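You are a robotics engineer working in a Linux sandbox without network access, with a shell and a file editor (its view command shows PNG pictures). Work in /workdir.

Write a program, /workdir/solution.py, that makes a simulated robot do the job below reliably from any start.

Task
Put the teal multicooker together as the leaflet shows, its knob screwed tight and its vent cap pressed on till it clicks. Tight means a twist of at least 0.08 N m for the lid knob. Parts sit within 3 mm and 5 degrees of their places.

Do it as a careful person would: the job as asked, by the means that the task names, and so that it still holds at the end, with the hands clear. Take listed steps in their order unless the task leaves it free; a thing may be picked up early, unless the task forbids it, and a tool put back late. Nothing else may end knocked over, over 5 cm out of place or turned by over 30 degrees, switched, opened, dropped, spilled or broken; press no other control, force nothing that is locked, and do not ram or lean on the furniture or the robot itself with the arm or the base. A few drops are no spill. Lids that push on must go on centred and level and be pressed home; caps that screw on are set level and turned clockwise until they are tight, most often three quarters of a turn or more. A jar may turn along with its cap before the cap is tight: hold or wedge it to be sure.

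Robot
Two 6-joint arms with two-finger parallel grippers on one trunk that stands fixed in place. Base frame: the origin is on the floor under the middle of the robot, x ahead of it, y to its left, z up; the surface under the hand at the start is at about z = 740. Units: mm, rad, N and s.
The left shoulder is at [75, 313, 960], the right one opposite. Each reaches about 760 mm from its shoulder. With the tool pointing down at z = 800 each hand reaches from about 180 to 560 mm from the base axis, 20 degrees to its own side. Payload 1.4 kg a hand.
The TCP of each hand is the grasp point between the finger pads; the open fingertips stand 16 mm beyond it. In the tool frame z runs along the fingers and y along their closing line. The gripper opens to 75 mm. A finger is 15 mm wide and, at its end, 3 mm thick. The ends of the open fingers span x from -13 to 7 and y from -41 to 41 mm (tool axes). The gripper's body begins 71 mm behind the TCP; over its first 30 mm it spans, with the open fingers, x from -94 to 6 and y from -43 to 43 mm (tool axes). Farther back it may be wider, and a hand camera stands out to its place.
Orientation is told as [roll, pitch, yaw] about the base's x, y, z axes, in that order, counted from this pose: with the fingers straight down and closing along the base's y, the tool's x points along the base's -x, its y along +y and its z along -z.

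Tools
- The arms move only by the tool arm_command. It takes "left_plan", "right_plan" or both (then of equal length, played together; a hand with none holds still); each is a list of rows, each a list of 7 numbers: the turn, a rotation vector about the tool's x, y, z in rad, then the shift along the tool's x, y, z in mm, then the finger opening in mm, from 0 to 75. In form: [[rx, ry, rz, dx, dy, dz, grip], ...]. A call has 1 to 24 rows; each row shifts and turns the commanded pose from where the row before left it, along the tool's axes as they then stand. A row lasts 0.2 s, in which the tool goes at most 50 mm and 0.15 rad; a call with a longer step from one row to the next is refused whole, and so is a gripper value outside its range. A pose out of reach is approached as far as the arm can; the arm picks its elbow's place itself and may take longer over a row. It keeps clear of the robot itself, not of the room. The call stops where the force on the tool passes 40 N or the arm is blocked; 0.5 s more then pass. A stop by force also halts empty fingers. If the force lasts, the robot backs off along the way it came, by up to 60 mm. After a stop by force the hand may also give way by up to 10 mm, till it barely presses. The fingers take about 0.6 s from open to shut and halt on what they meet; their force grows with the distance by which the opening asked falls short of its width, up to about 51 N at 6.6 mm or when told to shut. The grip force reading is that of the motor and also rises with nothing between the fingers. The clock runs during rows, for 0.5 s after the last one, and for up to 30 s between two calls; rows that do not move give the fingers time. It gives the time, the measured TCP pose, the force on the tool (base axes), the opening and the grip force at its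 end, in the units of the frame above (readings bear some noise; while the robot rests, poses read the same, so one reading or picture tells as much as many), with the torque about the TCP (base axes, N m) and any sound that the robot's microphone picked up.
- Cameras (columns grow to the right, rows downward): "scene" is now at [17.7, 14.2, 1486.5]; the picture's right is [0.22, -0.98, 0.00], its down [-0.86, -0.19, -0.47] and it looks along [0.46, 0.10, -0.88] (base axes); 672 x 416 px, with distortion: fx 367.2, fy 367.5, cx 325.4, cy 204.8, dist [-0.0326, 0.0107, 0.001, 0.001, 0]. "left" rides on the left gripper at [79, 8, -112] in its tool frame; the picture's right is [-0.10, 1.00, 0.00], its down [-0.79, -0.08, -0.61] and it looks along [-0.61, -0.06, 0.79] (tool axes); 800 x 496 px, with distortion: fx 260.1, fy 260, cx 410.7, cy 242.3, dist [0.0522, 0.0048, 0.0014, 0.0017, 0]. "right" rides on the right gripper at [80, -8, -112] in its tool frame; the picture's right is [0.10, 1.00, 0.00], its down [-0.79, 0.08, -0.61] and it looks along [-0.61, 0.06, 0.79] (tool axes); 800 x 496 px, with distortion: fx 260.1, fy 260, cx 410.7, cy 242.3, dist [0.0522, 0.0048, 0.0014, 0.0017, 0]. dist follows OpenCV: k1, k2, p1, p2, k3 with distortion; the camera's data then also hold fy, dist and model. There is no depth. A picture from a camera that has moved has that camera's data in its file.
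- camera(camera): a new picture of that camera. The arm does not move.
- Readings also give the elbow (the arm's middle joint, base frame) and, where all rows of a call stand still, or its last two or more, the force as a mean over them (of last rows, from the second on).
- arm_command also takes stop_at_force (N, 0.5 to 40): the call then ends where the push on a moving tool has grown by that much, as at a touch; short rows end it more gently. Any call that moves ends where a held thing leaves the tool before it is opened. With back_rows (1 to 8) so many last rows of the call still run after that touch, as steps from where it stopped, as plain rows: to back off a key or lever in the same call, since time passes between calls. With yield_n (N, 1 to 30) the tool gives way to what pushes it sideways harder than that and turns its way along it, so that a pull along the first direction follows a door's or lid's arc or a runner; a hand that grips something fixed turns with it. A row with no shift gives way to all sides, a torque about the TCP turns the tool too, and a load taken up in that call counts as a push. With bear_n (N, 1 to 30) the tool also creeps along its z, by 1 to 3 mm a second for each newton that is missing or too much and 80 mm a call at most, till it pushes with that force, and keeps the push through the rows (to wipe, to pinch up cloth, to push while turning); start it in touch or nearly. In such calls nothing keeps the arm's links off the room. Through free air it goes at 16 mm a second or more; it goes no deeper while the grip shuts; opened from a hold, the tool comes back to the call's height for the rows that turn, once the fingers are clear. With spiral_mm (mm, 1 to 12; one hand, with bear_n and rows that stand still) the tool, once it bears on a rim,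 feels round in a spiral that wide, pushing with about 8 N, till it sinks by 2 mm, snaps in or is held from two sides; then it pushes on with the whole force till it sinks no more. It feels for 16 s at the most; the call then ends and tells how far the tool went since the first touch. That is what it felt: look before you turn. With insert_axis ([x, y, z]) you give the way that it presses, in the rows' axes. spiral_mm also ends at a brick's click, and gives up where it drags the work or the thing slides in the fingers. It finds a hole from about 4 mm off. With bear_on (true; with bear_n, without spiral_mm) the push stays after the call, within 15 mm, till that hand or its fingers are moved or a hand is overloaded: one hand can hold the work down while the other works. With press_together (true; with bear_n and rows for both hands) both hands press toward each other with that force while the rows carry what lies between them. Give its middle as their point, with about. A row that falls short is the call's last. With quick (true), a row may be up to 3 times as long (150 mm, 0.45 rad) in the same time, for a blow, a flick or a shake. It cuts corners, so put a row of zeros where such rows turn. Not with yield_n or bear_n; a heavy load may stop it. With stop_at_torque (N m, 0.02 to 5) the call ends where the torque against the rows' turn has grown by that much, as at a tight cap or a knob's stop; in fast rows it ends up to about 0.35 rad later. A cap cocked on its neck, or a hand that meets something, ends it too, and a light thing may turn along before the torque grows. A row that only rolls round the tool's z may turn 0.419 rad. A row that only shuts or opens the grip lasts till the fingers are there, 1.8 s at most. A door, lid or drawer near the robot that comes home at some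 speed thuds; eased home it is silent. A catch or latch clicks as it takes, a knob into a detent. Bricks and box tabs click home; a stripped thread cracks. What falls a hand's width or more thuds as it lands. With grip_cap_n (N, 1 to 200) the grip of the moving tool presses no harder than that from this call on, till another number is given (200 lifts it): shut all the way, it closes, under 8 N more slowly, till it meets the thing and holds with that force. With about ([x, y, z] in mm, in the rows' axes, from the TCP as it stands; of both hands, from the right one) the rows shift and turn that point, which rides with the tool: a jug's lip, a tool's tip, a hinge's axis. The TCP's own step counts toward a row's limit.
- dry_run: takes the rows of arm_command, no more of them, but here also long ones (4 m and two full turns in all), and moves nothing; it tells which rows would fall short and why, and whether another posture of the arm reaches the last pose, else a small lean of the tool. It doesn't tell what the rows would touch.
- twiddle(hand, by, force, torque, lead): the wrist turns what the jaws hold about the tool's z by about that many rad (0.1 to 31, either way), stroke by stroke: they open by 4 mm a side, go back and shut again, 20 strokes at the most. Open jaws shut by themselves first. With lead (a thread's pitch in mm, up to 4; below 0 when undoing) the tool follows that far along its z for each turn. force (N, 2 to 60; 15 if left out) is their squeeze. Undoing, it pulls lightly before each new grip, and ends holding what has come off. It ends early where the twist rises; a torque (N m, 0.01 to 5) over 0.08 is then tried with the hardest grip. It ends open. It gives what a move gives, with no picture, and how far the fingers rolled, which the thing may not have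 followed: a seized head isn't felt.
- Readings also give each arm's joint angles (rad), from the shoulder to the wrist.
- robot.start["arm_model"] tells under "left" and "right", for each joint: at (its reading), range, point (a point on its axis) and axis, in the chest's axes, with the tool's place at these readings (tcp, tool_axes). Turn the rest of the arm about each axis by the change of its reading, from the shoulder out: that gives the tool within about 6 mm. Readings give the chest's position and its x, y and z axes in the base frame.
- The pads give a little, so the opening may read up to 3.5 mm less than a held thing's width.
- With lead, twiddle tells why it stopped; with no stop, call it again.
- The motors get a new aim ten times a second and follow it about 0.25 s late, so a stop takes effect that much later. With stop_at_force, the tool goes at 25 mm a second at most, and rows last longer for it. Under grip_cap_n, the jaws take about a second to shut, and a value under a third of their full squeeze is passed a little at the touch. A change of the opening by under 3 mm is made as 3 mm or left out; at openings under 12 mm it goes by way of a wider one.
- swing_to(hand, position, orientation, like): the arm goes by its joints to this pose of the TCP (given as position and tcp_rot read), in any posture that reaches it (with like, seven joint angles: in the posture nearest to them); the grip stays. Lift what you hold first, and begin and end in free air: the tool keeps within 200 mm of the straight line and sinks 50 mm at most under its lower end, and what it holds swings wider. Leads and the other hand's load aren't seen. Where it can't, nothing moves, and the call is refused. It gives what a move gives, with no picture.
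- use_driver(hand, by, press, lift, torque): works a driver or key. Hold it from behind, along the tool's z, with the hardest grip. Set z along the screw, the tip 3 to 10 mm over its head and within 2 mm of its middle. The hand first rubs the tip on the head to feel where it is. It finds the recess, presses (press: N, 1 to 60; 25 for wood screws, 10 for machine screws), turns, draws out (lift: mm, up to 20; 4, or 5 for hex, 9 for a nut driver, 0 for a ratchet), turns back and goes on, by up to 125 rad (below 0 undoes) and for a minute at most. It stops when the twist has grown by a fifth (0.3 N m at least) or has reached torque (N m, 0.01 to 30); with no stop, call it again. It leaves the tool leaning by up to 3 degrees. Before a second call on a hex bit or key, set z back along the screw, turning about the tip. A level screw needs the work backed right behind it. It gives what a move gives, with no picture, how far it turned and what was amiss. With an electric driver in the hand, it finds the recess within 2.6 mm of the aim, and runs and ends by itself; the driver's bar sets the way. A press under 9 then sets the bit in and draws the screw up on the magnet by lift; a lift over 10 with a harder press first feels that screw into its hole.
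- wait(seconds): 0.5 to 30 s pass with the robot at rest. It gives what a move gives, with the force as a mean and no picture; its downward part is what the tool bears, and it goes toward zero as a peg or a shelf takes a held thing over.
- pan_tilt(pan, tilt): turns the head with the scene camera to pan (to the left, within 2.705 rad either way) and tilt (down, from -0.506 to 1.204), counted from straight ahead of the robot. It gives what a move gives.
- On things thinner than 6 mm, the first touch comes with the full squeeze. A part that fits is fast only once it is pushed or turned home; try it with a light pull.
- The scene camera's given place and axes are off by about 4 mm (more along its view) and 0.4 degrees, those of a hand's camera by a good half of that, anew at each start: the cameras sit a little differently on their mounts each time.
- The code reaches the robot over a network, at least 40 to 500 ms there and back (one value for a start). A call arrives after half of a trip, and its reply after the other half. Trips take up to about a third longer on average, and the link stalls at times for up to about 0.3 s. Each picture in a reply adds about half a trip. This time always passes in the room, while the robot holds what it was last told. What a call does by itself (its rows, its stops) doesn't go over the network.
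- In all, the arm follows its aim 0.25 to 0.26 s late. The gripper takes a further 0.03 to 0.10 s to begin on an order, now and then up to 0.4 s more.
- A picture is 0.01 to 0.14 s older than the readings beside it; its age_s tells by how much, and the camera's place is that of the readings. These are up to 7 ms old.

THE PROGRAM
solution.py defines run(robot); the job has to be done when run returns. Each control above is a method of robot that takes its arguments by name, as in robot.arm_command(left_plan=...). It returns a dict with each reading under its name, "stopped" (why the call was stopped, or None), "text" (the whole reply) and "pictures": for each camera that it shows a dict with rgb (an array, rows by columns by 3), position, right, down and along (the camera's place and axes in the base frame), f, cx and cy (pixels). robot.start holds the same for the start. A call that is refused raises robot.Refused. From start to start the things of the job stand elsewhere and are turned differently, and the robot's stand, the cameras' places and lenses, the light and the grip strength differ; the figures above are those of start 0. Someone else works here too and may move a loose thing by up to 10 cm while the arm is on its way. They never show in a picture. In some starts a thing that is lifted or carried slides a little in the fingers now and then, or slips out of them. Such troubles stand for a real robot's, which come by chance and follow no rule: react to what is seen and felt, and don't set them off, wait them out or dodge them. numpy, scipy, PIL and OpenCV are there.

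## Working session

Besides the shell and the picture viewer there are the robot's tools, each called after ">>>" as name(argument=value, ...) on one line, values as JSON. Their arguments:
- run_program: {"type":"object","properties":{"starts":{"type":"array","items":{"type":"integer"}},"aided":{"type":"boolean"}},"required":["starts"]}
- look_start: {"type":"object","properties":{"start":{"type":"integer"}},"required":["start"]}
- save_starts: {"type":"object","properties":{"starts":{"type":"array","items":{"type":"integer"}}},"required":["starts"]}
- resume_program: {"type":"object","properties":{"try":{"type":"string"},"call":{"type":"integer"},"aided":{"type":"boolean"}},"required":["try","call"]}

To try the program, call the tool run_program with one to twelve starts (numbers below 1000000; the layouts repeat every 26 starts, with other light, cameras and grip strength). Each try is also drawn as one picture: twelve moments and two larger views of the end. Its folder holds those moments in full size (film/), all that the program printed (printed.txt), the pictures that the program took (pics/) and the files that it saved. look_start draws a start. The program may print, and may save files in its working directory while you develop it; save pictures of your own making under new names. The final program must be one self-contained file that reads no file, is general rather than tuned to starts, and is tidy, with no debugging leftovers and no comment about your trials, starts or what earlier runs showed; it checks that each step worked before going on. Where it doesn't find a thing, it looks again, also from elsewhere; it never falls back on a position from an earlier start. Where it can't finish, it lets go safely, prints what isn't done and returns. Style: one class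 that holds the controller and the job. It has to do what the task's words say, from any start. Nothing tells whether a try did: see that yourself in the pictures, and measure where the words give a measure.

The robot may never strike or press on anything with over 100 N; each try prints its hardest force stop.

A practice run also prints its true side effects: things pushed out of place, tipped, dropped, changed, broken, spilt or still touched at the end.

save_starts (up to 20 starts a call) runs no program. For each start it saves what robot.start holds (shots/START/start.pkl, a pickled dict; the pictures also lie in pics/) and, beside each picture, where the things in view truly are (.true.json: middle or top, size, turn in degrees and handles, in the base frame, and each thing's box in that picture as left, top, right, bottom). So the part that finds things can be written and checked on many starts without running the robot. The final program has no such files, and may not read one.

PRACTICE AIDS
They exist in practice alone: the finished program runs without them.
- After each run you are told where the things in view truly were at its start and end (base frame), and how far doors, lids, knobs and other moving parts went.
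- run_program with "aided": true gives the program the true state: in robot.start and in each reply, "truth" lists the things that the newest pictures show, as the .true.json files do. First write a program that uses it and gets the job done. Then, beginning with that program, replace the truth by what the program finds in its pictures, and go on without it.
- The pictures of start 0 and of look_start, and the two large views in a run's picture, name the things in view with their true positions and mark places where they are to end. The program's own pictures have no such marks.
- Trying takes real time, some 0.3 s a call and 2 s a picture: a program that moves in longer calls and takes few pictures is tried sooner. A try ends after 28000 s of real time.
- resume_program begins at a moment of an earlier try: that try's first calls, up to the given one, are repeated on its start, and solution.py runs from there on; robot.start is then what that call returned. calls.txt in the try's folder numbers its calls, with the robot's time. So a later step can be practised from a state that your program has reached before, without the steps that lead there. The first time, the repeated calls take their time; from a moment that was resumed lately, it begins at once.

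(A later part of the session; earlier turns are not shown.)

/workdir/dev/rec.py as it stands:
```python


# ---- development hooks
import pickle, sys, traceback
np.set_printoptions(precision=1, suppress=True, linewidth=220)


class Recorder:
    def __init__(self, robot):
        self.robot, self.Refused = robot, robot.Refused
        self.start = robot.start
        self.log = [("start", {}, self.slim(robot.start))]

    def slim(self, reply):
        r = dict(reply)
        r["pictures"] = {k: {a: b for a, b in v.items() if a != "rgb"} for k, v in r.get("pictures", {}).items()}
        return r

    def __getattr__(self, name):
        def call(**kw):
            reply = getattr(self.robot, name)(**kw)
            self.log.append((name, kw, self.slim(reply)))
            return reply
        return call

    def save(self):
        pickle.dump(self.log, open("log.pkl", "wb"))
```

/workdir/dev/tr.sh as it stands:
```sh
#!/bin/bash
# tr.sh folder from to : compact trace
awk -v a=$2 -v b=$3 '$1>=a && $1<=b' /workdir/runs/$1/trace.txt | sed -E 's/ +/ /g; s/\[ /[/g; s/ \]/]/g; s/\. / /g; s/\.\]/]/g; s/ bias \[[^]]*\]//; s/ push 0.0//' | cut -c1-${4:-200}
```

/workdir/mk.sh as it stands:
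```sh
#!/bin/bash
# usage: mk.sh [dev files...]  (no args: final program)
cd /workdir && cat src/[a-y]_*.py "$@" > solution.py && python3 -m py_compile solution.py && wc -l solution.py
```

```bash
cd /workdir; cat src/f_job.py src/z_run.py
```

```text
    # -------------------------------------------------- taking and setting

    LOOKOUTS = [(heading, reach, roll) for reach, roll in ((250, 0), (300, 80), (300, -80)) for heading in (0, 45)]

    def missing(self):
        return [part for part in self.parts.values() if part.pose is None and not part.seated]

    def forget(self, part):
        """Drops the part's estimate. What is seated on it comes back with it."""
        load = self.load_of(part)
        part.riders = [(rider, invert(part.pose) @ rider.pose) for rider in load[1:]]
        part.last, part.seated, self.searched = part.pose, False, False
        for lost in load:
            lost.pose = None

    def survey(self, *needed):
        """Looks over the table from the head and, for parts that it misses, from the hands."""
        for arm in self.arms.values():
            self.park(arm)
        view = self.look("scene")
        for name, share in view.shares.items():
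            if share is not None and share < 0.5 and not self.parts[name].seated:
                self.forget(self.parts[name])
        self.find_parts(view)
        for (heading, reach, roll), (arm, inward) in itertools.product(self.LOOKOUTS, zip(self.arms.values(), (-1, 1))):
            if not self.missing() or self.searched and all(part.pose is not None for part in needed):
                break
            lookout = upright(arm.base * [1, 1, 0], inward * heading * DEG) @ upright((reach, 0, TABLE_Z + 250), inward * roll * DEG)
            joints = self.joints_to_reach(arm, lookout @ frame(axes=FINGERS_DOWN))
            if not arm.held and self.strain(arm, joints) < 4 and self.gaps_to_room(*self.balls_of(arm, joints, arm.gap)) > 15:
                self.travel(arm, joints)
                self.find_parts(self.look(arm.hand))
        self.searched = True
        for part in needed:
            if part.pose is None:
                part.enough = max(part.enough - 0.04, 0.35)
                raise Setback(f"the {part.name} can't be found")

    def grasp(self, move, hover=None):
        """Closes the fingers on the part. False if it turns out to stand otherwise than was planned for."""
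        if not np.isfinite(move.cost):
            raise Setback(f"no hand reaches the {move.part.name}")
        part, arm, grasps = move.part, move.arm, self.grasps_of(move.part)
        grip, grasp, planned = grasps.grips[move.grasp[1]], grasps.tools[move.grasp], part.pose
        rises = [hover, 0.0] if hover else [self.hover_of(part), self.hover_of(part) - 24, 0.0]
        arm.opening = grip.opening
        self.travel(arm, self.joints_to_reach(arm, shifted(planned @ grasp, rises[0] * UP)))
        for rise in rises:
            if rise < rises[0]:
                self.settle(arm, shifted(part.pose @ grasp, rise * UP), 1.5)
            view = self.look(arm.hand, part, *[self.parts["lid"]] * (part.seated and part.name in LID_WITH))
            if view.shares[part.name] is not None and view.shares[part.name] < part.enough:
                self.doubt(move)
            if abs(wrap(yaw_of(part.pose) - yaw_of(planned))) > 12 * DEG:
                self.back_off(arm, rises[0] - rise)
                return False
        self.settle(arm, part.pose @ grasp, 1.0)
        self.grip(arm, part, grip)
        return True

    def doubt(self, move):
        """The part didn't show where it was expected: it was moved, it is badly lit, or the arm is misjudged."""
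        part = move.part
        part.enough = max(part.enough - 0.07, 0.35)
        self.blame(move, False, 2.0)
        self.doubt_arm(move.arm, 0.7)
        if not part.seated:
            self.forget(part)
        raise Setback(f"the {part.name} isn't where it was")

    def blame(self, move, setting, surcharge):
        """Makes the move's arm and tilt dearer for taking its part, or for seating it."""
        alike = np.abs(self.TILTS - self.TILTS[move.grasp[1] % len(self.TILTS)]) < 12 * DEG
        move.part.failures[move.arm.hand, setting] += surcharge * alike

    def take(self, move):
        """Grasps the part and lifts it. False if that has to be planned anew, as when it has slid in the fingers."""
        part, arm = move.part, move.arm
        if part.holder:
            return True
        if not self.grasp(move):
            return False
        arm.push, part.seated, place, held = WEIGHTS.get(part.name, 0.0), False, self.place_of(part), part.pose
        lifted = shifted(self.tool(arm), self.lift_of(part) * UP)
        for _ in range(3):
            if not self.slide(arm, lifted) or abs(self.miss(arm, lifted)[2]) < 4:
                break
        self.watch(arm)
        slid = norm(carry(part.pose @ invert(held), [PAD]) - PAD) > 6 or abs(arm.gap - arm.width) > 3
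        if slid and place[2, 3] < TABLE_Z + 10:
            self.set_down(arm, upright((*place[:2, 3], TABLE_Z), yaw_of(place)))
        return bool(part.holder)

    def back_off(self, arm, height):
        """Lifts the hand straight up, as far as the arm reaches."""
        path = self.joints_to_reach(arm, frame(np.outer(np.linspace(0, height, 5), UP)) @ self.tool(arm))
        self.drive(arm, path[np.isfinite(path).all(1)], 12.0)

    def grip(self, arm, part, grip):
        self.set_fingers(arm, 0)
        if not grip.width - 4 < arm.gap < grip.width + 3 or arm.gap < 1:
            self.set_fingers(arm, grip.opening)
            self.loosen(part, 4.0)
            raise Setback(f"the grasp on the {part.name} missed")
        if part.name in ("cup", "paddle") or part.lying:
            closing = (invert(part.pose) @ self.tool(arm))[:3, 1]
            self.reframe(part, upright((0, 0, 0), wrap(np.arctan2(closing[1], closing[0]), 90 * DEG if part.lying else part.period)))
        self.hand_over(part, arm)
        arm.width, arm.loose = arm.gap, grip.opening if part.lying else max(arm.gap + 13, 18)
        across = np.r_[part.pose[1, :3], 0, 0, 0]
        self.cover[np.ix_(part.rows, part.rows)] += np.outer(across, across)
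        self.loosen(part, 0.3, tilt=0.5 * DEG, yaw=3 * DEG, rise=0.3)
        self.watch(arm)

    def watch(self, arm, *others):
        """Measures anew how the part sits in the hand."""
        return self.look(arm.hand, arm.held, *others)

    def tool_for(self, arm, pose):
        """The TCP's pose that has the held part at this pose; a round part keeps its turn."""
        part = arm.held
        yaw = wrap(yaw_of(self.place_of(part)) - yaw_of(pose))
        yaw = round(yaw / part.period) * part.period if part.period else yaw
        return pose @ upright((0, 0, 0), yaw) @ invert(part.pose)

    def height_over(self, part, place):
        """How far the highest side of the part's foot stands over a place."""
        foot = part.shape.corners[part.shape.corners[:, 2] < part.shape.corners[:, 2].min() + 1] * [1, 1, 0]
        return carry(self.place_of(part), foot)[:, 2].max() - place[2, 3]

    def lower(self, arm, place, height, step, learn=False):
        """Lowers the held part in steps, on the line over its place, to this height or till it is held up."""
        wanted = self.place_of(arm.held)[2, 3] - place[2, 3]
        while height < wanted > self.height_over(arm.held, place) - 8:
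            wanted = max(wanted - step, height)
            self.slide(arm, self.tool_for(arm, shifted(place, wanted * UP)), 6.0, learn)

    def carry_to(self, move, place):
        """Carries the held part to a place, turned as the move has it."""
        self.travel(move.arm, self.joints_to_reach(move.arm, place @ upright((0, 0, 0), move.yaw) @ invert(move.part.pose)))
        self.allow(move.part, 4 * self.slack_of(move.part))

    def stand_down(self, move):
        """Carries the held part to its spot on the table and stands it there."""
        self.carry_to(move, shifted(move.spot, 20 * UP))
        self.watch(move.arm)
        self.set_down(move.arm, move.spot @ upright((0, 0, 0), move.yaw))

    def stand_up(self, move):
        """Stands the held part, which had fallen over, upright on the table."""
        poses, costs = self.righting_costs(move.part)
        move.spot = poses[costs[(slice(None), HANDS.index(move.arm.hand), *move.grasp)].argmin()]
        self.reframe(move.part, move.part.shape.pose)
        self.set_stance(move.part, False)
        self.stand_down(move)

    def set_down(self, arm, spot):
        part = arm.held
        self.settle(arm, self.tool_for(arm, shifted(spot, 8 * UP)), 3.0)
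        self.lower(arm, spot, -6.0, 4.0)
        self.release(arm)
        self.put(part, upright((*part.pose[:2, 3], TABLE_Z), yaw_of(part.pose)), 4.0, yaw=3 * DEG)
        self.back_off(arm, self.hover_of(part) - 10)
        self.look(arm.hand, part)

    def insert(self, move):
        """Brings the held part into the rim or onto the pin that takes it; where it is held up, tries beside."""
        part, arm, seat, cooker = move.part, move.arm, SEATS[move.part.name], self.parts["cooker"]
        around = (cooker, self.parts[seat.under])
        self.blame(move, True, 7.0)
        outward = 0.12 * (self.seat_of(part) - cooker.pose)[:3, 3] * [1, 1, 0]
        self.carry_to(move, shifted(self.seat_of(part), outward + (seat.entry + 20) * UP))
        shares = self.watch(arm, *around).shares
        if max(shares[other.name] or 0 for other in around) < 0.45:
            raise Setback(f"the {seat.under} isn't where it was")
        for attempt in range(8):
            aside = 0.7 * np.sqrt(max(attempt - 1, 0)) * np.array([np.cos(2.4 * attempt), np.sin(2.4 * attempt), 0])
            arm.push = WEIGHTS.get(part.name, 0.0)
            self.settle(arm, self.tool_for(arm, shifted(self.seat_of(part), aside + (seat.entry + 8) * UP)), 2.0)
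            self.watch(arm, *around)
            if self.enter(arm, shifted(self.seat_of(part), aside)):
                part.proud = seat.proud
                self.leave_seated(arm)
                return
        self.back_off(arm, self.lift_of(part))
        self.stand_down(self.plan(part, direct=False))
        raise Setback(f"the {part.name} didn't go in")

    def enter(self, arm, place):
        """Lowers the held part from over its seat. False where it is held up on the way."""
        part, seat = arm.held, SEATS[arm.held.name]
        self.lower(arm, place, seat.entry + 3, 3.0, learn=True)
        self.settle(arm, self.tool_for(arm, shifted(place, (seat.entry + 2.5) * UP)), 0.6, 9)
        inside = max(seat.entry - 7, 2.5)
        self.lower(arm, place, inside, 10.0)
        if self.height_over(part, place) > seat.entry - 3.5:
            self.bear_down(arm, self.tool_for(arm, shifted(place, inside * UP)), 2.0)
        if self.height_over(part, place) > seat.entry - 2.5:
            return False
        arm.push = 0.0
        if part.name in ("rack", "basket"):
            self.lower(arm, place, 5.0, 20.0, learn=True)
            self.watch(arm, self.parts["cooker"], self.parts[seat.under])
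            self.settle(arm, self.tool_for(arm, shifted(self.seat_of(part), 1.8 * UP)), 0.6, 8)
            return self.height_over(part, self.seat_of(part)) < 5
        self.lower(arm, place, seat.proud - 5, 15.0)
        if self.height_over(part, place) > seat.proud + 1.5:
            self.bear_down(arm, self.tool_for(arm, shifted(place, (seat.proud - 5) * UP)), 2.5)
        self.bear_down(arm, self.tool(arm), 0.0)
        self.watch(arm, self.parts["cooker"])
        return self.height_over(part, self.seat_of(part)) < seat.proud + 3

    def release(self, arm):
        """Eases the arm's push and opens the fingers."""
        if arm.push:
            self.bear_down(arm, self.tool(arm), 0.0)
        self.set_fingers(arm, arm.loose)
        self.hand_over(arm.held, None)

    def leave_seated(self, arm, rise=None):
        """Lets go of the part on its seat, and checks from above that it stays there."""
        part, seat = arm.held, SEATS[arm.held.name]
        self.release(arm)
        self.loosen(self.parts[seat.under], 0.5 * (seat.under != "cooker"))
        self.loosen(part, 2.0 if part.name == "rack" else 1.0, tilt=3 * DEG, yaw=1.5 * DEG, rise=3.0)
        self.rest(part)
        part.seated = True
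        self.back_off(arm, rise or self.hover_of(part) - 10)
        view = self.look(arm.hand, self.parts["cooker"], self.parts[seat.under], part)
        self.check_seat(view, part)

    def check_seat(self, view, part):
        """Makes sure that no pose off its seat fits the part's picture clearly better."""
        if view.shares[part.name] is not None and view.shares[part.name] < 0.7:
            spread = np.diag([4, 4, 6, 7 * DEG, 7 * DEG, 3 * DEG * bool(part.period)]) ** 2
            fit = self.best_fit(view, part, self.cover_in_view(view, part)[1] + spread, 4)
            if fit and fit.share > max(0.6, view.shares[part.name] + 0.15):
                self.put(part, fit.pose, 2.0, tilt=2 * DEG, yaw=2 * DEG, rise=2.0)
                if tilt_of(fit.pose) > 3 * DEG or fit.pose[2, 3] - self.seat_of(part)[2, 3] > SEATS[part.name].proud + 2.5:
                    part.seated = False
                    raise Setback(f"the {part.name} isn't down in its place")
            elif view.shares[part.name] < 0.3:
                self.forget(part)
                raise Setback(f"the {part.name} didn't stay in its place")

    def bear_down(self, arm, tool, force):
        """Pushes the held part down with this force, the TCP being at about this pose."""
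        arm.push = -force
        return self.slide(arm, tool, 8.0, learn=False)

    # ------------------------------------------------------------- the job
    # Each step is repeated till it returns True.

    def stand_cooker(self):
        """Stands the cooker where the arms reach all its seats."""
        cooker = self.parts["cooker"]
        self.survey(cooker)
        move = self.plan_stand()
        if move.spot is not None and self.take(move):
            self.stand_down(move)
        return move.spot is None

    def install(self, part):
        """Makes the next move that brings the part to its seat."""
        self.survey(self.parts["cooker"], part)
        if part.seated and (part.name != "rack" or self.centred(part)):
            return True
        move = self.plan(part)
        if self.take(move):
            self.heard = ""
            move = self.plan(move.part, direct=move.part is part)
            if move.spot is not None:
                self.stand_down(move)
            elif move.part.lying:
                self.stand_up(move)
            else:
                self.insert(move)
        return False

    def centred(self, part, turned=0.0):
        """Whether the part is near enough to the cooker's axis. The demand is eased each time that it fails."""
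        near = norm((part.pose - self.parts["cooker"].pose)[:2, 3]) + turned < part.play
        part.play = part.play if near else min(part.play + 0.25, 2.8)
        return near

    def press_cap(self):
        """Presses the cap down, harder and harder, till it clicks."""
        cap = self.parts["cap"]
        if not cap.seated:
            self.install(cap)
            return False
        move = self.plan_press(cap.pose, self.bodies_but(cap))
        if not self.clicked() and self.grasp(move, hover=25):
            arm, tool = move.arm, self.tool(move.arm)
            for force in np.arange(4, min(self.hardest_push(arm, arm.joints), self.CAP_PUSH) + 1, 2.5):
                if self.clicked() or not self.bear_down(arm, tool, force):
                    break
            self.bear_down(arm, tool, 0.0)
            self.leave_seated(arm)
        if self.clicked():
            self.merge(cap)
        return cap.merged

    def merge(self, part):
        part.pose, part.merged, self.parts["lid"].shape = None, True, LID_WITH[part.name]

    def clicked(self):
        return "snap" in self.heard or "click" in self.heard

    def screw_knob(self):
        """Gives the knob a stroke. It is tight once the lid goes along, though that is pressed hard on its seat."""
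        knob, lid = self.parts["knob"], self.parts["lid"]
        if not knob.seated:
            self.install(knob)
            return False
        longest = min(round(24 * knob.proud / KNOB_PITCH) + 3, 11)
        move = self.plan_stroke(knob, upright(knob.pose[:3, 3], yaw_of(knob.pose)), self.bodies_but(knob),
                                range(-longest, -2))
        if not self.grasp(move, hover=25):
            return False
        arm, before, was_seen = move.arm, yaw_of(lid.pose), lid.aimed
        place = upright(self.place_of(knob)[:3, 3], yaw_of(self.place_of(knob)))
        self.bear_down(arm, self.tool(arm), self.KNOB_PUSH)
        tools = place @ upright((0, 0, 0), np.linspace(0, move.yaw, 16)) @ invert(knob.pose)
        if not self.drive(arm, self.joints_to_reach(arm, tools), 22.0, learn=False):
            raise Setback("the stroke on the knob was stopped")
        lid.aimed, knob.proud = False, max(knob.proud + KNOB_PITCH * move.yaw / (2 * np.pi), 0)
        self.leave_seated(arm, 25)
        down = knob.pose[2, 3] - self.seat_of(knob)[2, 3] < 2
        if was_seen and lid.aimed and down and wrap(yaw_of(lid.pose) - before) < -12 * DEG:
            self.merge(knob)
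            lid.grips = LID_BY_KNOB
        return knob.merged

    def square_lid(self):
        """Eases the lid up by its knob and sets it centred, with its vent to the round holder."""
        lid, basket, cooker = (self.parts[name] for name in ("lid", "basket", "cooker"))
        angle, aside = wrap(yaw_of(cooker.pose) - yaw_of(lid.pose)), (basket.pose - cooker.pose)[:3, 3] * [1, 1, 0]
        if lid.aimed and self.centred(lid, VENT_X * abs(angle)) and norm(aside) < 2.6:
            return True
        steps = int(np.clip(round(angle / (15 * DEG)), -11, 11))
        move = self.plan_stroke(lid, lid.pose, self.bodies_but(lid), {steps, int(steps / 2) or steps})
        if not self.grasp(move, hover=25):
            return False
        arm, start = move.arm, self.place_of(lid)
        angle = wrap(yaw_of(cooker.pose) - yaw_of(start))
        angle = angle if abs(angle - move.yaw) < 12 * DEG else move.yaw
        middle = self.seat_of(lid)[:3, 3] * UP + cooker.pose[:3, 3] * [1, 1, 0] - 0.3 * aside
        arm.push = WEIGHTS["lid"]
        for share in np.linspace(0, 1, int(abs(angle) / (40 * DEG)) + 2):
            tool = upright(middle + 2 * UP, yaw_of(start) + share * angle) @ invert(lid.pose)
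            self.slide(arm, tool)
        self.settle(arm, tool, 0.5, 10)
        arm.push = 0.0
        self.leave_seated(arm)
        return False

    def steps(self):
        """The job's steps in the leaflet's order, each with the words for it."""
        yield "standing the cooker within reach", self.stand_cooker
        for name in SEATS:
            yield f"putting the {name} in its place", partial(self.install, self.parts[name])
            if name == "cap":
                yield "pressing the cap on", self.press_cap
            if name == "knob":
                yield "screwing the knob tight", self.screw_knob
                yield "setting the lid straight", self.square_lid
        yield "checking the whole", self.check_all

    def check_all(self):
        """Looks the whole over with the hands clear, and sets right what has shifted."""
        self.survey(self.parts["cooker"])
        self.parts["lid"].play = 3.2
        return all(self.install(self.parts[name]) for name in ("cup", "paddle")) and self.square_lid()

    def recover(self):
        """Lifts the hands out of whatever they are in, and doubts what was learnt about the arms."""
        for arm in self.arms.values():
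            if np.abs(arm.joints - self.PARKED).max() > 0.1:
                arm.bias = np.zeros(6)
                if arm.held and arm.held.seated:
                    self.release(arm)
                arm.push = WEIGHTS.get(arm.held.name, 0.0) if arm.held else 0.0
                self.back_off(arm, self.lift_of(arm.held) if arm.held else 30)
                self.doubt_arm(arm, 0.2)

    def complete(self, step):
        """Repeats a step till it is done. False if that takes too many rounds or setbacks."""
        setbacks, shaken = 0, False
        for _ in range(24):
            try:
                if shaken:
                    self.recover()
                shaken = False
                if step():
                    return True
            except Setback as setback:
                print(f"Setback: {setback}.")
                setbacks, shaken = setbacks + 1, True
                if setbacks > 6:
                    break
        return False

    def empty_hands(self):
        """Stands what a hand still holds on the table, and lifts both arms away."""
        for arm in self.arms.values():
            if arm.held:
                taking = self.taking_costs(arm.held)
                move = self.plan_relay(arm.held, taking, np.zeros_like(taking))
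                if not np.isfinite(move.cost):
                    raise Setback(f"there is no room for the {arm.held.name}")
                self.stand_down(move)
            self.park(arm)
        return True

    def run(self):
        for hand in HANDS:
            self.measure_fingers(self.make_view(hand, self.robot.start["pictures"][hand]))
        self.call("pan_tilt", pan=0.05, tilt=1.0)
        steps = list(self.steps())
        while steps and self.complete(steps[0][1]):
            steps.pop(0)
        self.complete(self.empty_hands)
        print("Not done: " + ", ".join(words for words, _ in steps) + "." if steps else "The multicooker is together.")


def run(robot):
    Assembler(robot).run()
```

```bash
cd /workdir; cp -r src /tmp/src_1; cat dev/p10.py; cat dev/sum.sh; wc -l dev/rec.py dev/dbg.py; ./mk.sh dev/rec.py dev/dbg.py dev/p10.py
```

```text
def endcheck(A, rec):
    T = {NAMES[t["name"]]: t for t in rec.camera(camera="scene").get("truth", []) if t["name"] in NAMES}
    if "cooker" not in T: return
    T = {**A.T, **T}
    c = T["cooker"]; C = upright(c["centre"], c["yaw"] * DEG) @ frame((0, 2.5, 0))
    want = dict(pot=(0, 822), rack=(0, 808), basket=(0, 870), lid=(0, 909), cap=(VENT_X, 913), knob=(0, 935), cup=(-HOLDER_X, 801), paddle=(HOLDER_X, 842))
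    o = "END"
    for n, (x, z) in want.items():
        if n in T:
            t = T[n]; d = carry(invert(C), [t["centre"]])[0]
            o += " %s[%.1f %+d%s%s]" % (n[:3], np.hypot(d[0] - x, d[1]), t["centre"][2] - z, " y%+d" % (wrap((t["yaw"] - c["yaw"]) * DEG, PERIODS[n]) / DEG) if n in PERIODS else "", " t%s" % t["tilt"] if t.get("tilt") else "")
    A.log(o)


def run(robot):
    rec = Recorder(robot)
    A = Assembler(rec); instrument(A, rec)
    try:
        A.run()
        endcheck(A, rec)
    finally:
        rec.save()
#!/bin/bash
# sum.sh run-number: setbacks and end check of each start
for d in /workdir/runs/$1_start*; do echo "== $(basename $d) $(wc -l < $d/calls.txt) calls, $(grep -c STAND $d/trace.txt) stands"; grep -hE "RECOVER|END|TEXT" $d/trace.txt | grep -v "heard: snap" | sed -E 's/ +/ /g' | cut -c1-${2:-170} | head -${3:-12}; tail -1 $d/printed.txt | grep -v together | cut -c1-100; done
  27 dev/rec.py
  78 dev/dbg.py
 105 total
2049 solution.py
```

>>> run_program(starts=[25,119], aided=true)

```text
start 25: the program ran to its end; ended at 506 s after 310 calls; force stops 2, the hardest at 40 N; side effects: none; picture: runs/032_start25/film.png
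truly, at the start (base frame, mm): mini multicooker middle [431.0, 85.0, 792.0], turned -100.0 degrees; inner pot middle [380.0, 308.0, 782.0], turned -89.0 degrees; steam rack middle [550.0, -175.0, 765.0], turned 94.0 degrees; steamer basket middle [558.0, 436.0, 763.0], turned 81.0 degrees; steel lid middle [334.0, -167.0, 763.0], turned -170.0 degrees; drip cup middle [433.0, 442.0, 766.0], turned -173.0 degrees; rice paddle middle [504.0, 317.0, 807.0], turned -48.0 degrees; vent cap middle [563.0, 170.0, 749.0], turned -2.0 degrees; lid knob middle [553.0, -273.0, 755.0], turned 87.0 degrees; rice cooker cord middle [604.0, 738.0, 922.0]
truly, at the end (base frame, mm): mini multicooker middle [430.0, 85.0, 792.0], turned -98.0 degrees; inner pot middle [432.0, 86.0, 822.0], turned -112.0 degrees; steam rack middle [432.0, 86.0, 809.0], turned 132.0 degrees; steamer basket middle [558.0, 436.0, 763.0], turned 81.0 degrees; steel lid middle [334.0, -168.0, 763.0], turned -170.0 degrees; drip cup middle [433.0, 442.0, 766.0], turned -173.0 degrees; rice paddle middle [504.0, 317.0, 807.0], turned -48.0 degrees; vent cap middle [563.0, 170.0, 749.0], turned -2.0 degrees; lid knob middle [553.0, -273.0, 755.0], turned 87.0 degrees
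Setback: the pot didn't go in.
Setback: the basket isn't where it was.
Setback: the basket isn't where it was.
Setback: the basket isn't where it was.
Setback: the left hand is held up.
Setback: the left hand is held up.
Setback: the left hand is held up.
Setback: the left hand is held up.
Not done: putting the basket in its place, putting the lid in its place, putting the cap in its place, pressing the cap on, putting the knob in its place, screwing the knob tight, setting the lid straight, putting the cup in its place, putting the paddle in its place, checking the whole.

start 119: the program ran to its end; ended at 712 s after 476 calls; force stops 0; side effects: none; picture: runs/032_start119/film.png
truly, at the start (base frame, mm): mini multicooker middle [365.0, 81.0, 792.0], turned 29.0 degrees; inner pot middle [331.0, 441.0, 782.0], turned -14.0 degrees; steam rack middle [424.0, -164.0, 765.0], turned -91.0 degrees; steamer basket middle [549.0, 300.0, 763.0], turned -88.0 degrees; steel lid middle [431.0, -337.0, 763.0], turned 107.0 degrees; drip cup middle [456.0, 418.0, 766.0], turned -44.0 degrees; rice paddle middle [549.0, 419.0, 807.0], turned 67.0 degrees; vent cap middle [563.0, -297.0, 749.0], turned 6.0 degrees; lid knob middle [560.0, -13.0, 755.0], turned 78.0 degrees
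truly, at the end (base frame, mm): mini multicooker middle [373.0, 132.0, 792.0], turned -61.0 degrees; inner pot middle [374.0, 132.0, 822.0], turned -107.0 degrees; steamer basket middle [374.0, 132.0, 870.0], turned -123.0 degrees; steel lid middle [375.0, 132.0, 909.0], turned -61.0 degrees; drip cup middle [324.0, 223.0, 801.0], turned -152.0 degrees; rice paddle middle [427.0, 42.0, 842.0], turned 119.0 degrees; vent cap middle [396.0, 94.0, 913.0], turned 66.0 degrees; lid knob middle [375.0, 132.0, 935.0], turned 122.0 degrees
The multicooker is together.
```

```bash
cd /workdir; dev/sum.sh 032 200 20; cat dev/ts.sh; ls runs/032_start25 | head -20; wc -l runs/032_start25/trace.txt
```

```text
== 032_start119 476 calls, 1 stands
476 END pot[1.7 +0] rac[1.7 +1] bas[1.7 +0] lid[1.2 +0 y+0] cap[1.5 +0] kno[1.2 +0] cup[1.4 +0 y-1] pad[1.4 +0 y+0]
== 032_start25 310 calls, 1 stands
181 RECOVER Setback: the pot didn't go in.
255 RECOVER Setback: the basket isn't where it was.
260 RECOVER Setback: the basket isn't where it was.
265 RECOVER Setback: the basket isn't where it was.
274 RECOVER Setback: the left hand is held up.
284 TEXT stopped in row 3 (left hand): the force on the tool passed its limit at 40 N (the readings are from after the stop); the commanded pose is now the measured one ['stopped in row 3 (left hand):
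284 RECOVER Setback: the left hand is held up.
296 RECOVER Setback: the left hand is held up.
307 TEXT stopped in row 3 (left hand): the force on the tool passed its limit at 40 N (the readings are from after the stop); the commanded pose is now the measured one ['stopped in row 3 (left hand):
307 RECOVER Setback: the left hand is held up.
310 END pot[1.4 +0] rac[1.4 +1] bas[373.1 -107] lid[271.2 -146 y-72] cap[187.2 -164] kno[377.4 -180] cup[254.7 -35 y+14] pad[346.2 -35 y+49]
Not done: putting the basket in its place, putting the lid in its place, putting the cap in its plac
#!/bin/bash
# ts.sh folder from to width: trace without the shares of other parts
/workdir/dev/tr.sh $1 $2 $3 999 | python3 -c "
import sys,re
for l in sys.stdin:
    l=l.rstrip()
    if ' look ' in l:
        w=[x[:3] for x in re.findall(r'\| (\w+)',l)]
        l=re.sub(r'\b([a-z]{3})(\d\.\d\d) ?',lambda m:m.group(0) if m.group(1) in w else '',l)
        l=re.sub(r'\| (\w+) \[[^]]*\]',r'|\1',l).replace('look ','')
    l=l.replace(' yaw 0.0','').replace('slide ','').replace('ttilt','tt').replace('tilt','t').replace('inhand','ih')
    print(l[:${4:-200}])"
calls.txt
film
film.png
log.pkl
o004.jpg
o006.jpg
o008.jpg
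o010.jpg
o013.jpg
o015.jpg
o017.jpg
o020.jpg
o022.jpg
o025.jpg
o037.jpg
o039.jpg
o054.jpg
o057.jpg
o073.jpg
o092.jpg
322 runs/032_start25/trace.txt
```

View /workdir/runs/032_start25/film.png

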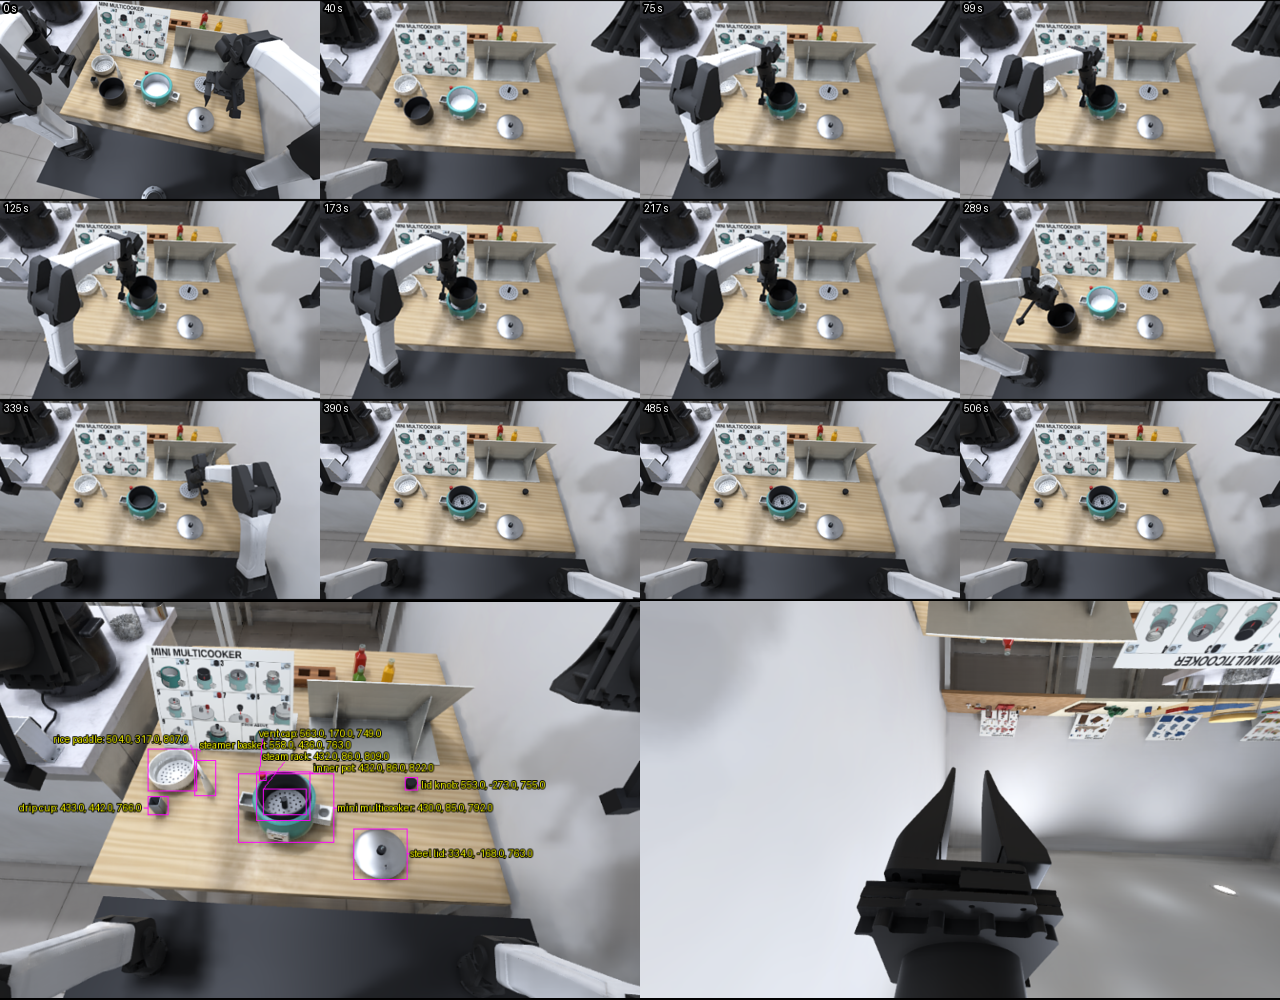

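```bash
cd /workdir; dev/ts.sh 032_start25 0 75 210
```

```text
 4 scene
 4 TABLE {'front': np.float64(217.5), 'right': np.float64(-472.5), 'left': np.float64(580.0)}
 4 FOUND scene rack [556.8 -169 740] up yaw -0 share 0.98 [550.0, -175.0, 765.0]
 4 FOUND scene pot [385 320.2 740] up yaw 0 share 0.91 [380.0, 308.0, 782.0]
 4 FOUND scene basket [320 -153.3 740] up yaw 0 share 0.74 [558.0, 436.0, 763.0]
 4 FOUND scene cooker [436.7 91.3 740] up yaw -100 share 0.87 [431.0, 85.0, 792.0]
 4 FOUND scene knob [555.8 -266.9 740] up yaw -0 share 1.00 [553.0, -273.0, 755.0]
 4 FOUND scene cup [437.2 457.5 740] up yaw 7 share 0.99 [433.0, 442.0, 766.0]
 4 FOUND scene paddle [509.7 329.2 740] up yaw 135 share 0.89 [504.0, 317.0, 807.0]
 4 FOUND scene cap [567.8 179.5 740] up yaw -0 share 0.87 [563.0, 170.0, 749.0]
 5 travel left [-0 8.3 170 135.9 159.4 -0]
 6 left 
 6 FOUND left lid [590.1 460.9 740] up yaw 0 share 0.72 [334.0, -167.0, 763.0]
 8 scene 
 8 TAKE pot left cost 1.8 heading 15 kind 1 t 8 spot None yaw 90 t 23
 9 travel left [-23.5 24.7 197.7 75.9 159.9 2.5]
 10 left pot0.69 |pot ERR [0.9 4.7 0.5] tt 0
 11 l miss [1.1 1.3 1.2]
 12 l miss [0.3 0.7 -0.3]
 13 left pot0.63 |pot ERR [0.9 4.7 0.5] tt 0
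 14 l miss [0.2 0.4 0.8]
 15 left pot0.59 |pot ERR [0.9 4.6 0.5] tt 0
 16 fingers 0 3.0
 17 left pot0.60 |pot ih [9 -65 85.5] [1.1 0.1 -0.2] ERR [-0.7 4.8 -0.1] tt 1
 18 l miss [-2.5 -0.7 -4.7] push 1.5
 19 l miss [-0.8 -0.4 -2] push 1.5
 20 left pot0.62 |pot ih [8.6 -65.2 85.2] [1.2 0.1 -0.2] ERR [0 4.4 0.5] tt 2
 20 INSERT pot
 21 travel left [37.7 52.3 126.6 122 152.6 45.7]
 22 left coo0.81 pot0.67 |pot off [2.8 -0.2 90.7] t 0.8 ih [7.7 -65.8 85.6] [1.3 -0.5 -0.4] ERR [2.1 2.4 0.7] tt 1 |cooker ERR [1.3 3.8 2.4] tt 0 dyaw 0
 23 l miss [-0.4 -0.8 3.2] push 1.5 off [-0.4 -0.8 76.5] t 0.3
 24 l miss [0.3 0.5 0.2] push 1.5 off [0.3 0.5 73.5] t 0.2
 25 left coo0.76 pot0.68 |pot off [-6.1 3.3 76] t 2.7 ih [13.3 -61.5 82.4] [1.7 2.4 -0.5] ERR [-2.2 6.1 3] tt 0 |cooker ERR [1.4 3.8 2.4] tt 0 dyaw 0
 26 l miss [-1.4 0.2 -4.9] push 1.5 off [-1.4 0.2 68.1] t 0.9
 27 l miss [-0.5 -0.2 -1.9] push 1.5 off [-0.5 -0.2 68.1] t 0.4
 28 l miss [-0.5 -0.3 -0.6] push 1.5 off [-0.5 -0.3 67.7] t 0.2
 29 l miss [0 -0.6 4.3] push 1.5 off [0 -0.6 62.6] t 0.3
 30 l miss [-5.8 5.5 -8] push -2.0 off [-5.8 5.5 50.3] t 1.7
 31 l miss [-3.8 3.9 -4.1] off [-3.8 3.9 31.2] t 0.9
 32 l miss [-3.8 4.2 -0.1] off [-3.8 4.2 20.2] t 0.7
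 33 l miss [-3.6 4.5 3.4] off [-3.6 4.5 8.7] t 0.7
 34 l miss [-4 3.7 9.1] off [-4 3.7 4.1] t 0.4
 35 l miss [-3.5 4.7 7.9] push -2.5 off [-3.5 4.7 2.9] t 0.4
 36 l miss [0.3 -0.2 1.8] push -0.0 off [-3.2 4.4 4.7] t 0.3
 37 left coo0.78 pot0.71 |pot off [-2.6 3.4 5.6] t 0.8 ih [12.3 -62.1 81.3] [2.2 1.8 -0.6] ERR [-1.2 7.1 2.6] tt 2 |cooker ERR [1.3 3.8 2.4] tt 0 dyaw 0
 38 l miss [-1 1.8 -2.3] push 1.5 off [-1 1.8 71] t 0.2
 39 left coo0.77 pot0.49 |pot off [-0.6 2 71] t 0.1 ih [12.3 -62.1 81.3] [2.2 1.8 -0.6] ERR [-0.9 6.5 4] tt 2 |cooker ERR [1.2 3.9 2.4] tt 0 dyaw 0
 40 l miss [0.8 0.7 2.1] push 1.5 off [0.8 0.7 70.4] t 0.5
 41 l miss [0.6 -0.2 3] push 1.5 off [0.6 -0.2 70.8] t 0.3
 42 l miss [0.7 0.4 1.5] push 1.5 off [0.7 0.4 69.3] t 0.1
 43 l miss [0.9 -0.1 0.6] push 1.5 off [0.9 -0.1 68.4] t 0.1
 44 l miss [0.9 -0.2 0.9] push 1.5 off [0.9 -0.2 68.7] t 0.0
 45 l miss [0.1 -0.1 -0.8] push 1.5 off [0.1 -0.1 67] t 0.1
 46 l miss [-3.1 1.1 0.1] push 1.5 off [-3.1 1.1 58.4] t 0.5
 47 l miss [-3.1 1.4 -1.7] off [-3.1 1.4 41.7] t 0.5
 48 l miss [-3.3 1.9 -2.8] off [-3.3 1.9 25.6] t 0.7
 49 l miss [-3 3 -2.7] off [-3 3 10.7] t 0.6
 50 l miss [-2.8 3 5.4] off [-2.8 3 3.8] t 0.6
 51 l miss [-3 2.8 8.3] off [-3 2.8 3.3] t 0.6
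 52 l miss [-3.4 3.2 7.6] push -2.5 off [-3.4 3.2 2.6] t 0.7
 53 l miss [0.2 -0.3 1] push -0.0 off [-3.2 2.9 3.6] t 0.6
 54 left coo0.77 pot0.69 |pot off [-2.8 2.5 4.5] t 0.3 ih [12.5 -62.6 80.7] [2.6 2 -0.7] ERR [-1.9 6.9 2.5] tt 1 |cooker ERR [1.1 3.8 2.4] tt 0 dyaw 0
 55 l miss [0.5 -0.8 -3.5] push 1.5 off [0.5 -1.5 69.8] t 0.4
 56 l miss [0.3 0 -2.3] push 1.5 off [0.4 -0.7 71] t 0.4
 57 left coo0.80 pot0.63 |pot off [-5.8 2.8 71.9] t 2.6 ih [17.5 -58.1 78.8] [2.6 4.2 -0.6] ERR [-5.2 10.2 5.8] tt 2 |cooker ERR [1.1 3.9 2.4] tt 0 dyaw 0
 58 l miss [-1.4 0.1 0.3] push 1.5 off [-1.4 -0.6 69.2] t 0.1
 59 l miss [-1.5 0.1 0.8] push 1.5 off [-1.5 -0.6 69.1] t 0.1
 60 l miss [-1.4 0.1 1] push 1.5 off [-1.4 -0.6 68.8] t 0.1
 61 l miss [-0.5 1.7 1.4] push 1.5 off [-0.4 1 69.2] t 0.0
 62 l miss [-1.5 0 0.9] push 1.5 off [-1.5 -0.7 68.7] t 0.1
 63 l miss [-1.4 0.1 1] push 1.5 off [-1.4 -0.6 68.8] t 0.1
 64 l miss [-1.2 0.1 1] push 1.5 off [-1.1 -0.6 68.8] t 0.1
 65 l miss [-0.7 0.8 0.8] push 1.5 off [-0.6 0.1 68.6] t 0.1
 66 l miss [-0.2 0.9 1] push 1.5 off [-0.2 0.2 68.8] t 0.1
 67 l miss [-0.3 1.5 7.2] push 1.5 off [-0.2 0.8 66] t 0.2
 68 l miss [-0.1 1.7 7.9] push 1.5 off [-0 1 66.2] t 0.2
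 69 l miss [-1.9 5 5.1] push -2.0 off [-1.8 4.4 63.4] t 0.7
 70 l miss [2.9 0 -1.3] push 1.5 off [3.5 0.8 72] t 0.8
 71 l miss [2.4 -0.9 -1.6] push 1.5 off [3 -0.1 71.7] t 0.7
 72 l miss [0.7 -1.4 -0.8] push 1.5 off [1.3 -0.6 72.5] t 0.1
 73 left coo0.82 pot0.41 |pot off [1.3 -0.3 72.4] t 0.1 ih [17.5 -58.1 78.8] [2.6 4.2 -0.7] ERR [-5.3 11.3 5.4] tt 4 |cooker ERR [0.9 4 2.4] tt 0 dyaw 0
 74 l miss [2.3 -0.1 1.3] push 1.5 off [2.9 0.7 70.8] t 0.3
 75 l miss [0.8 -2 1.4] push 1.5 off [1.4 -1.2 69.7] t 0.2
```

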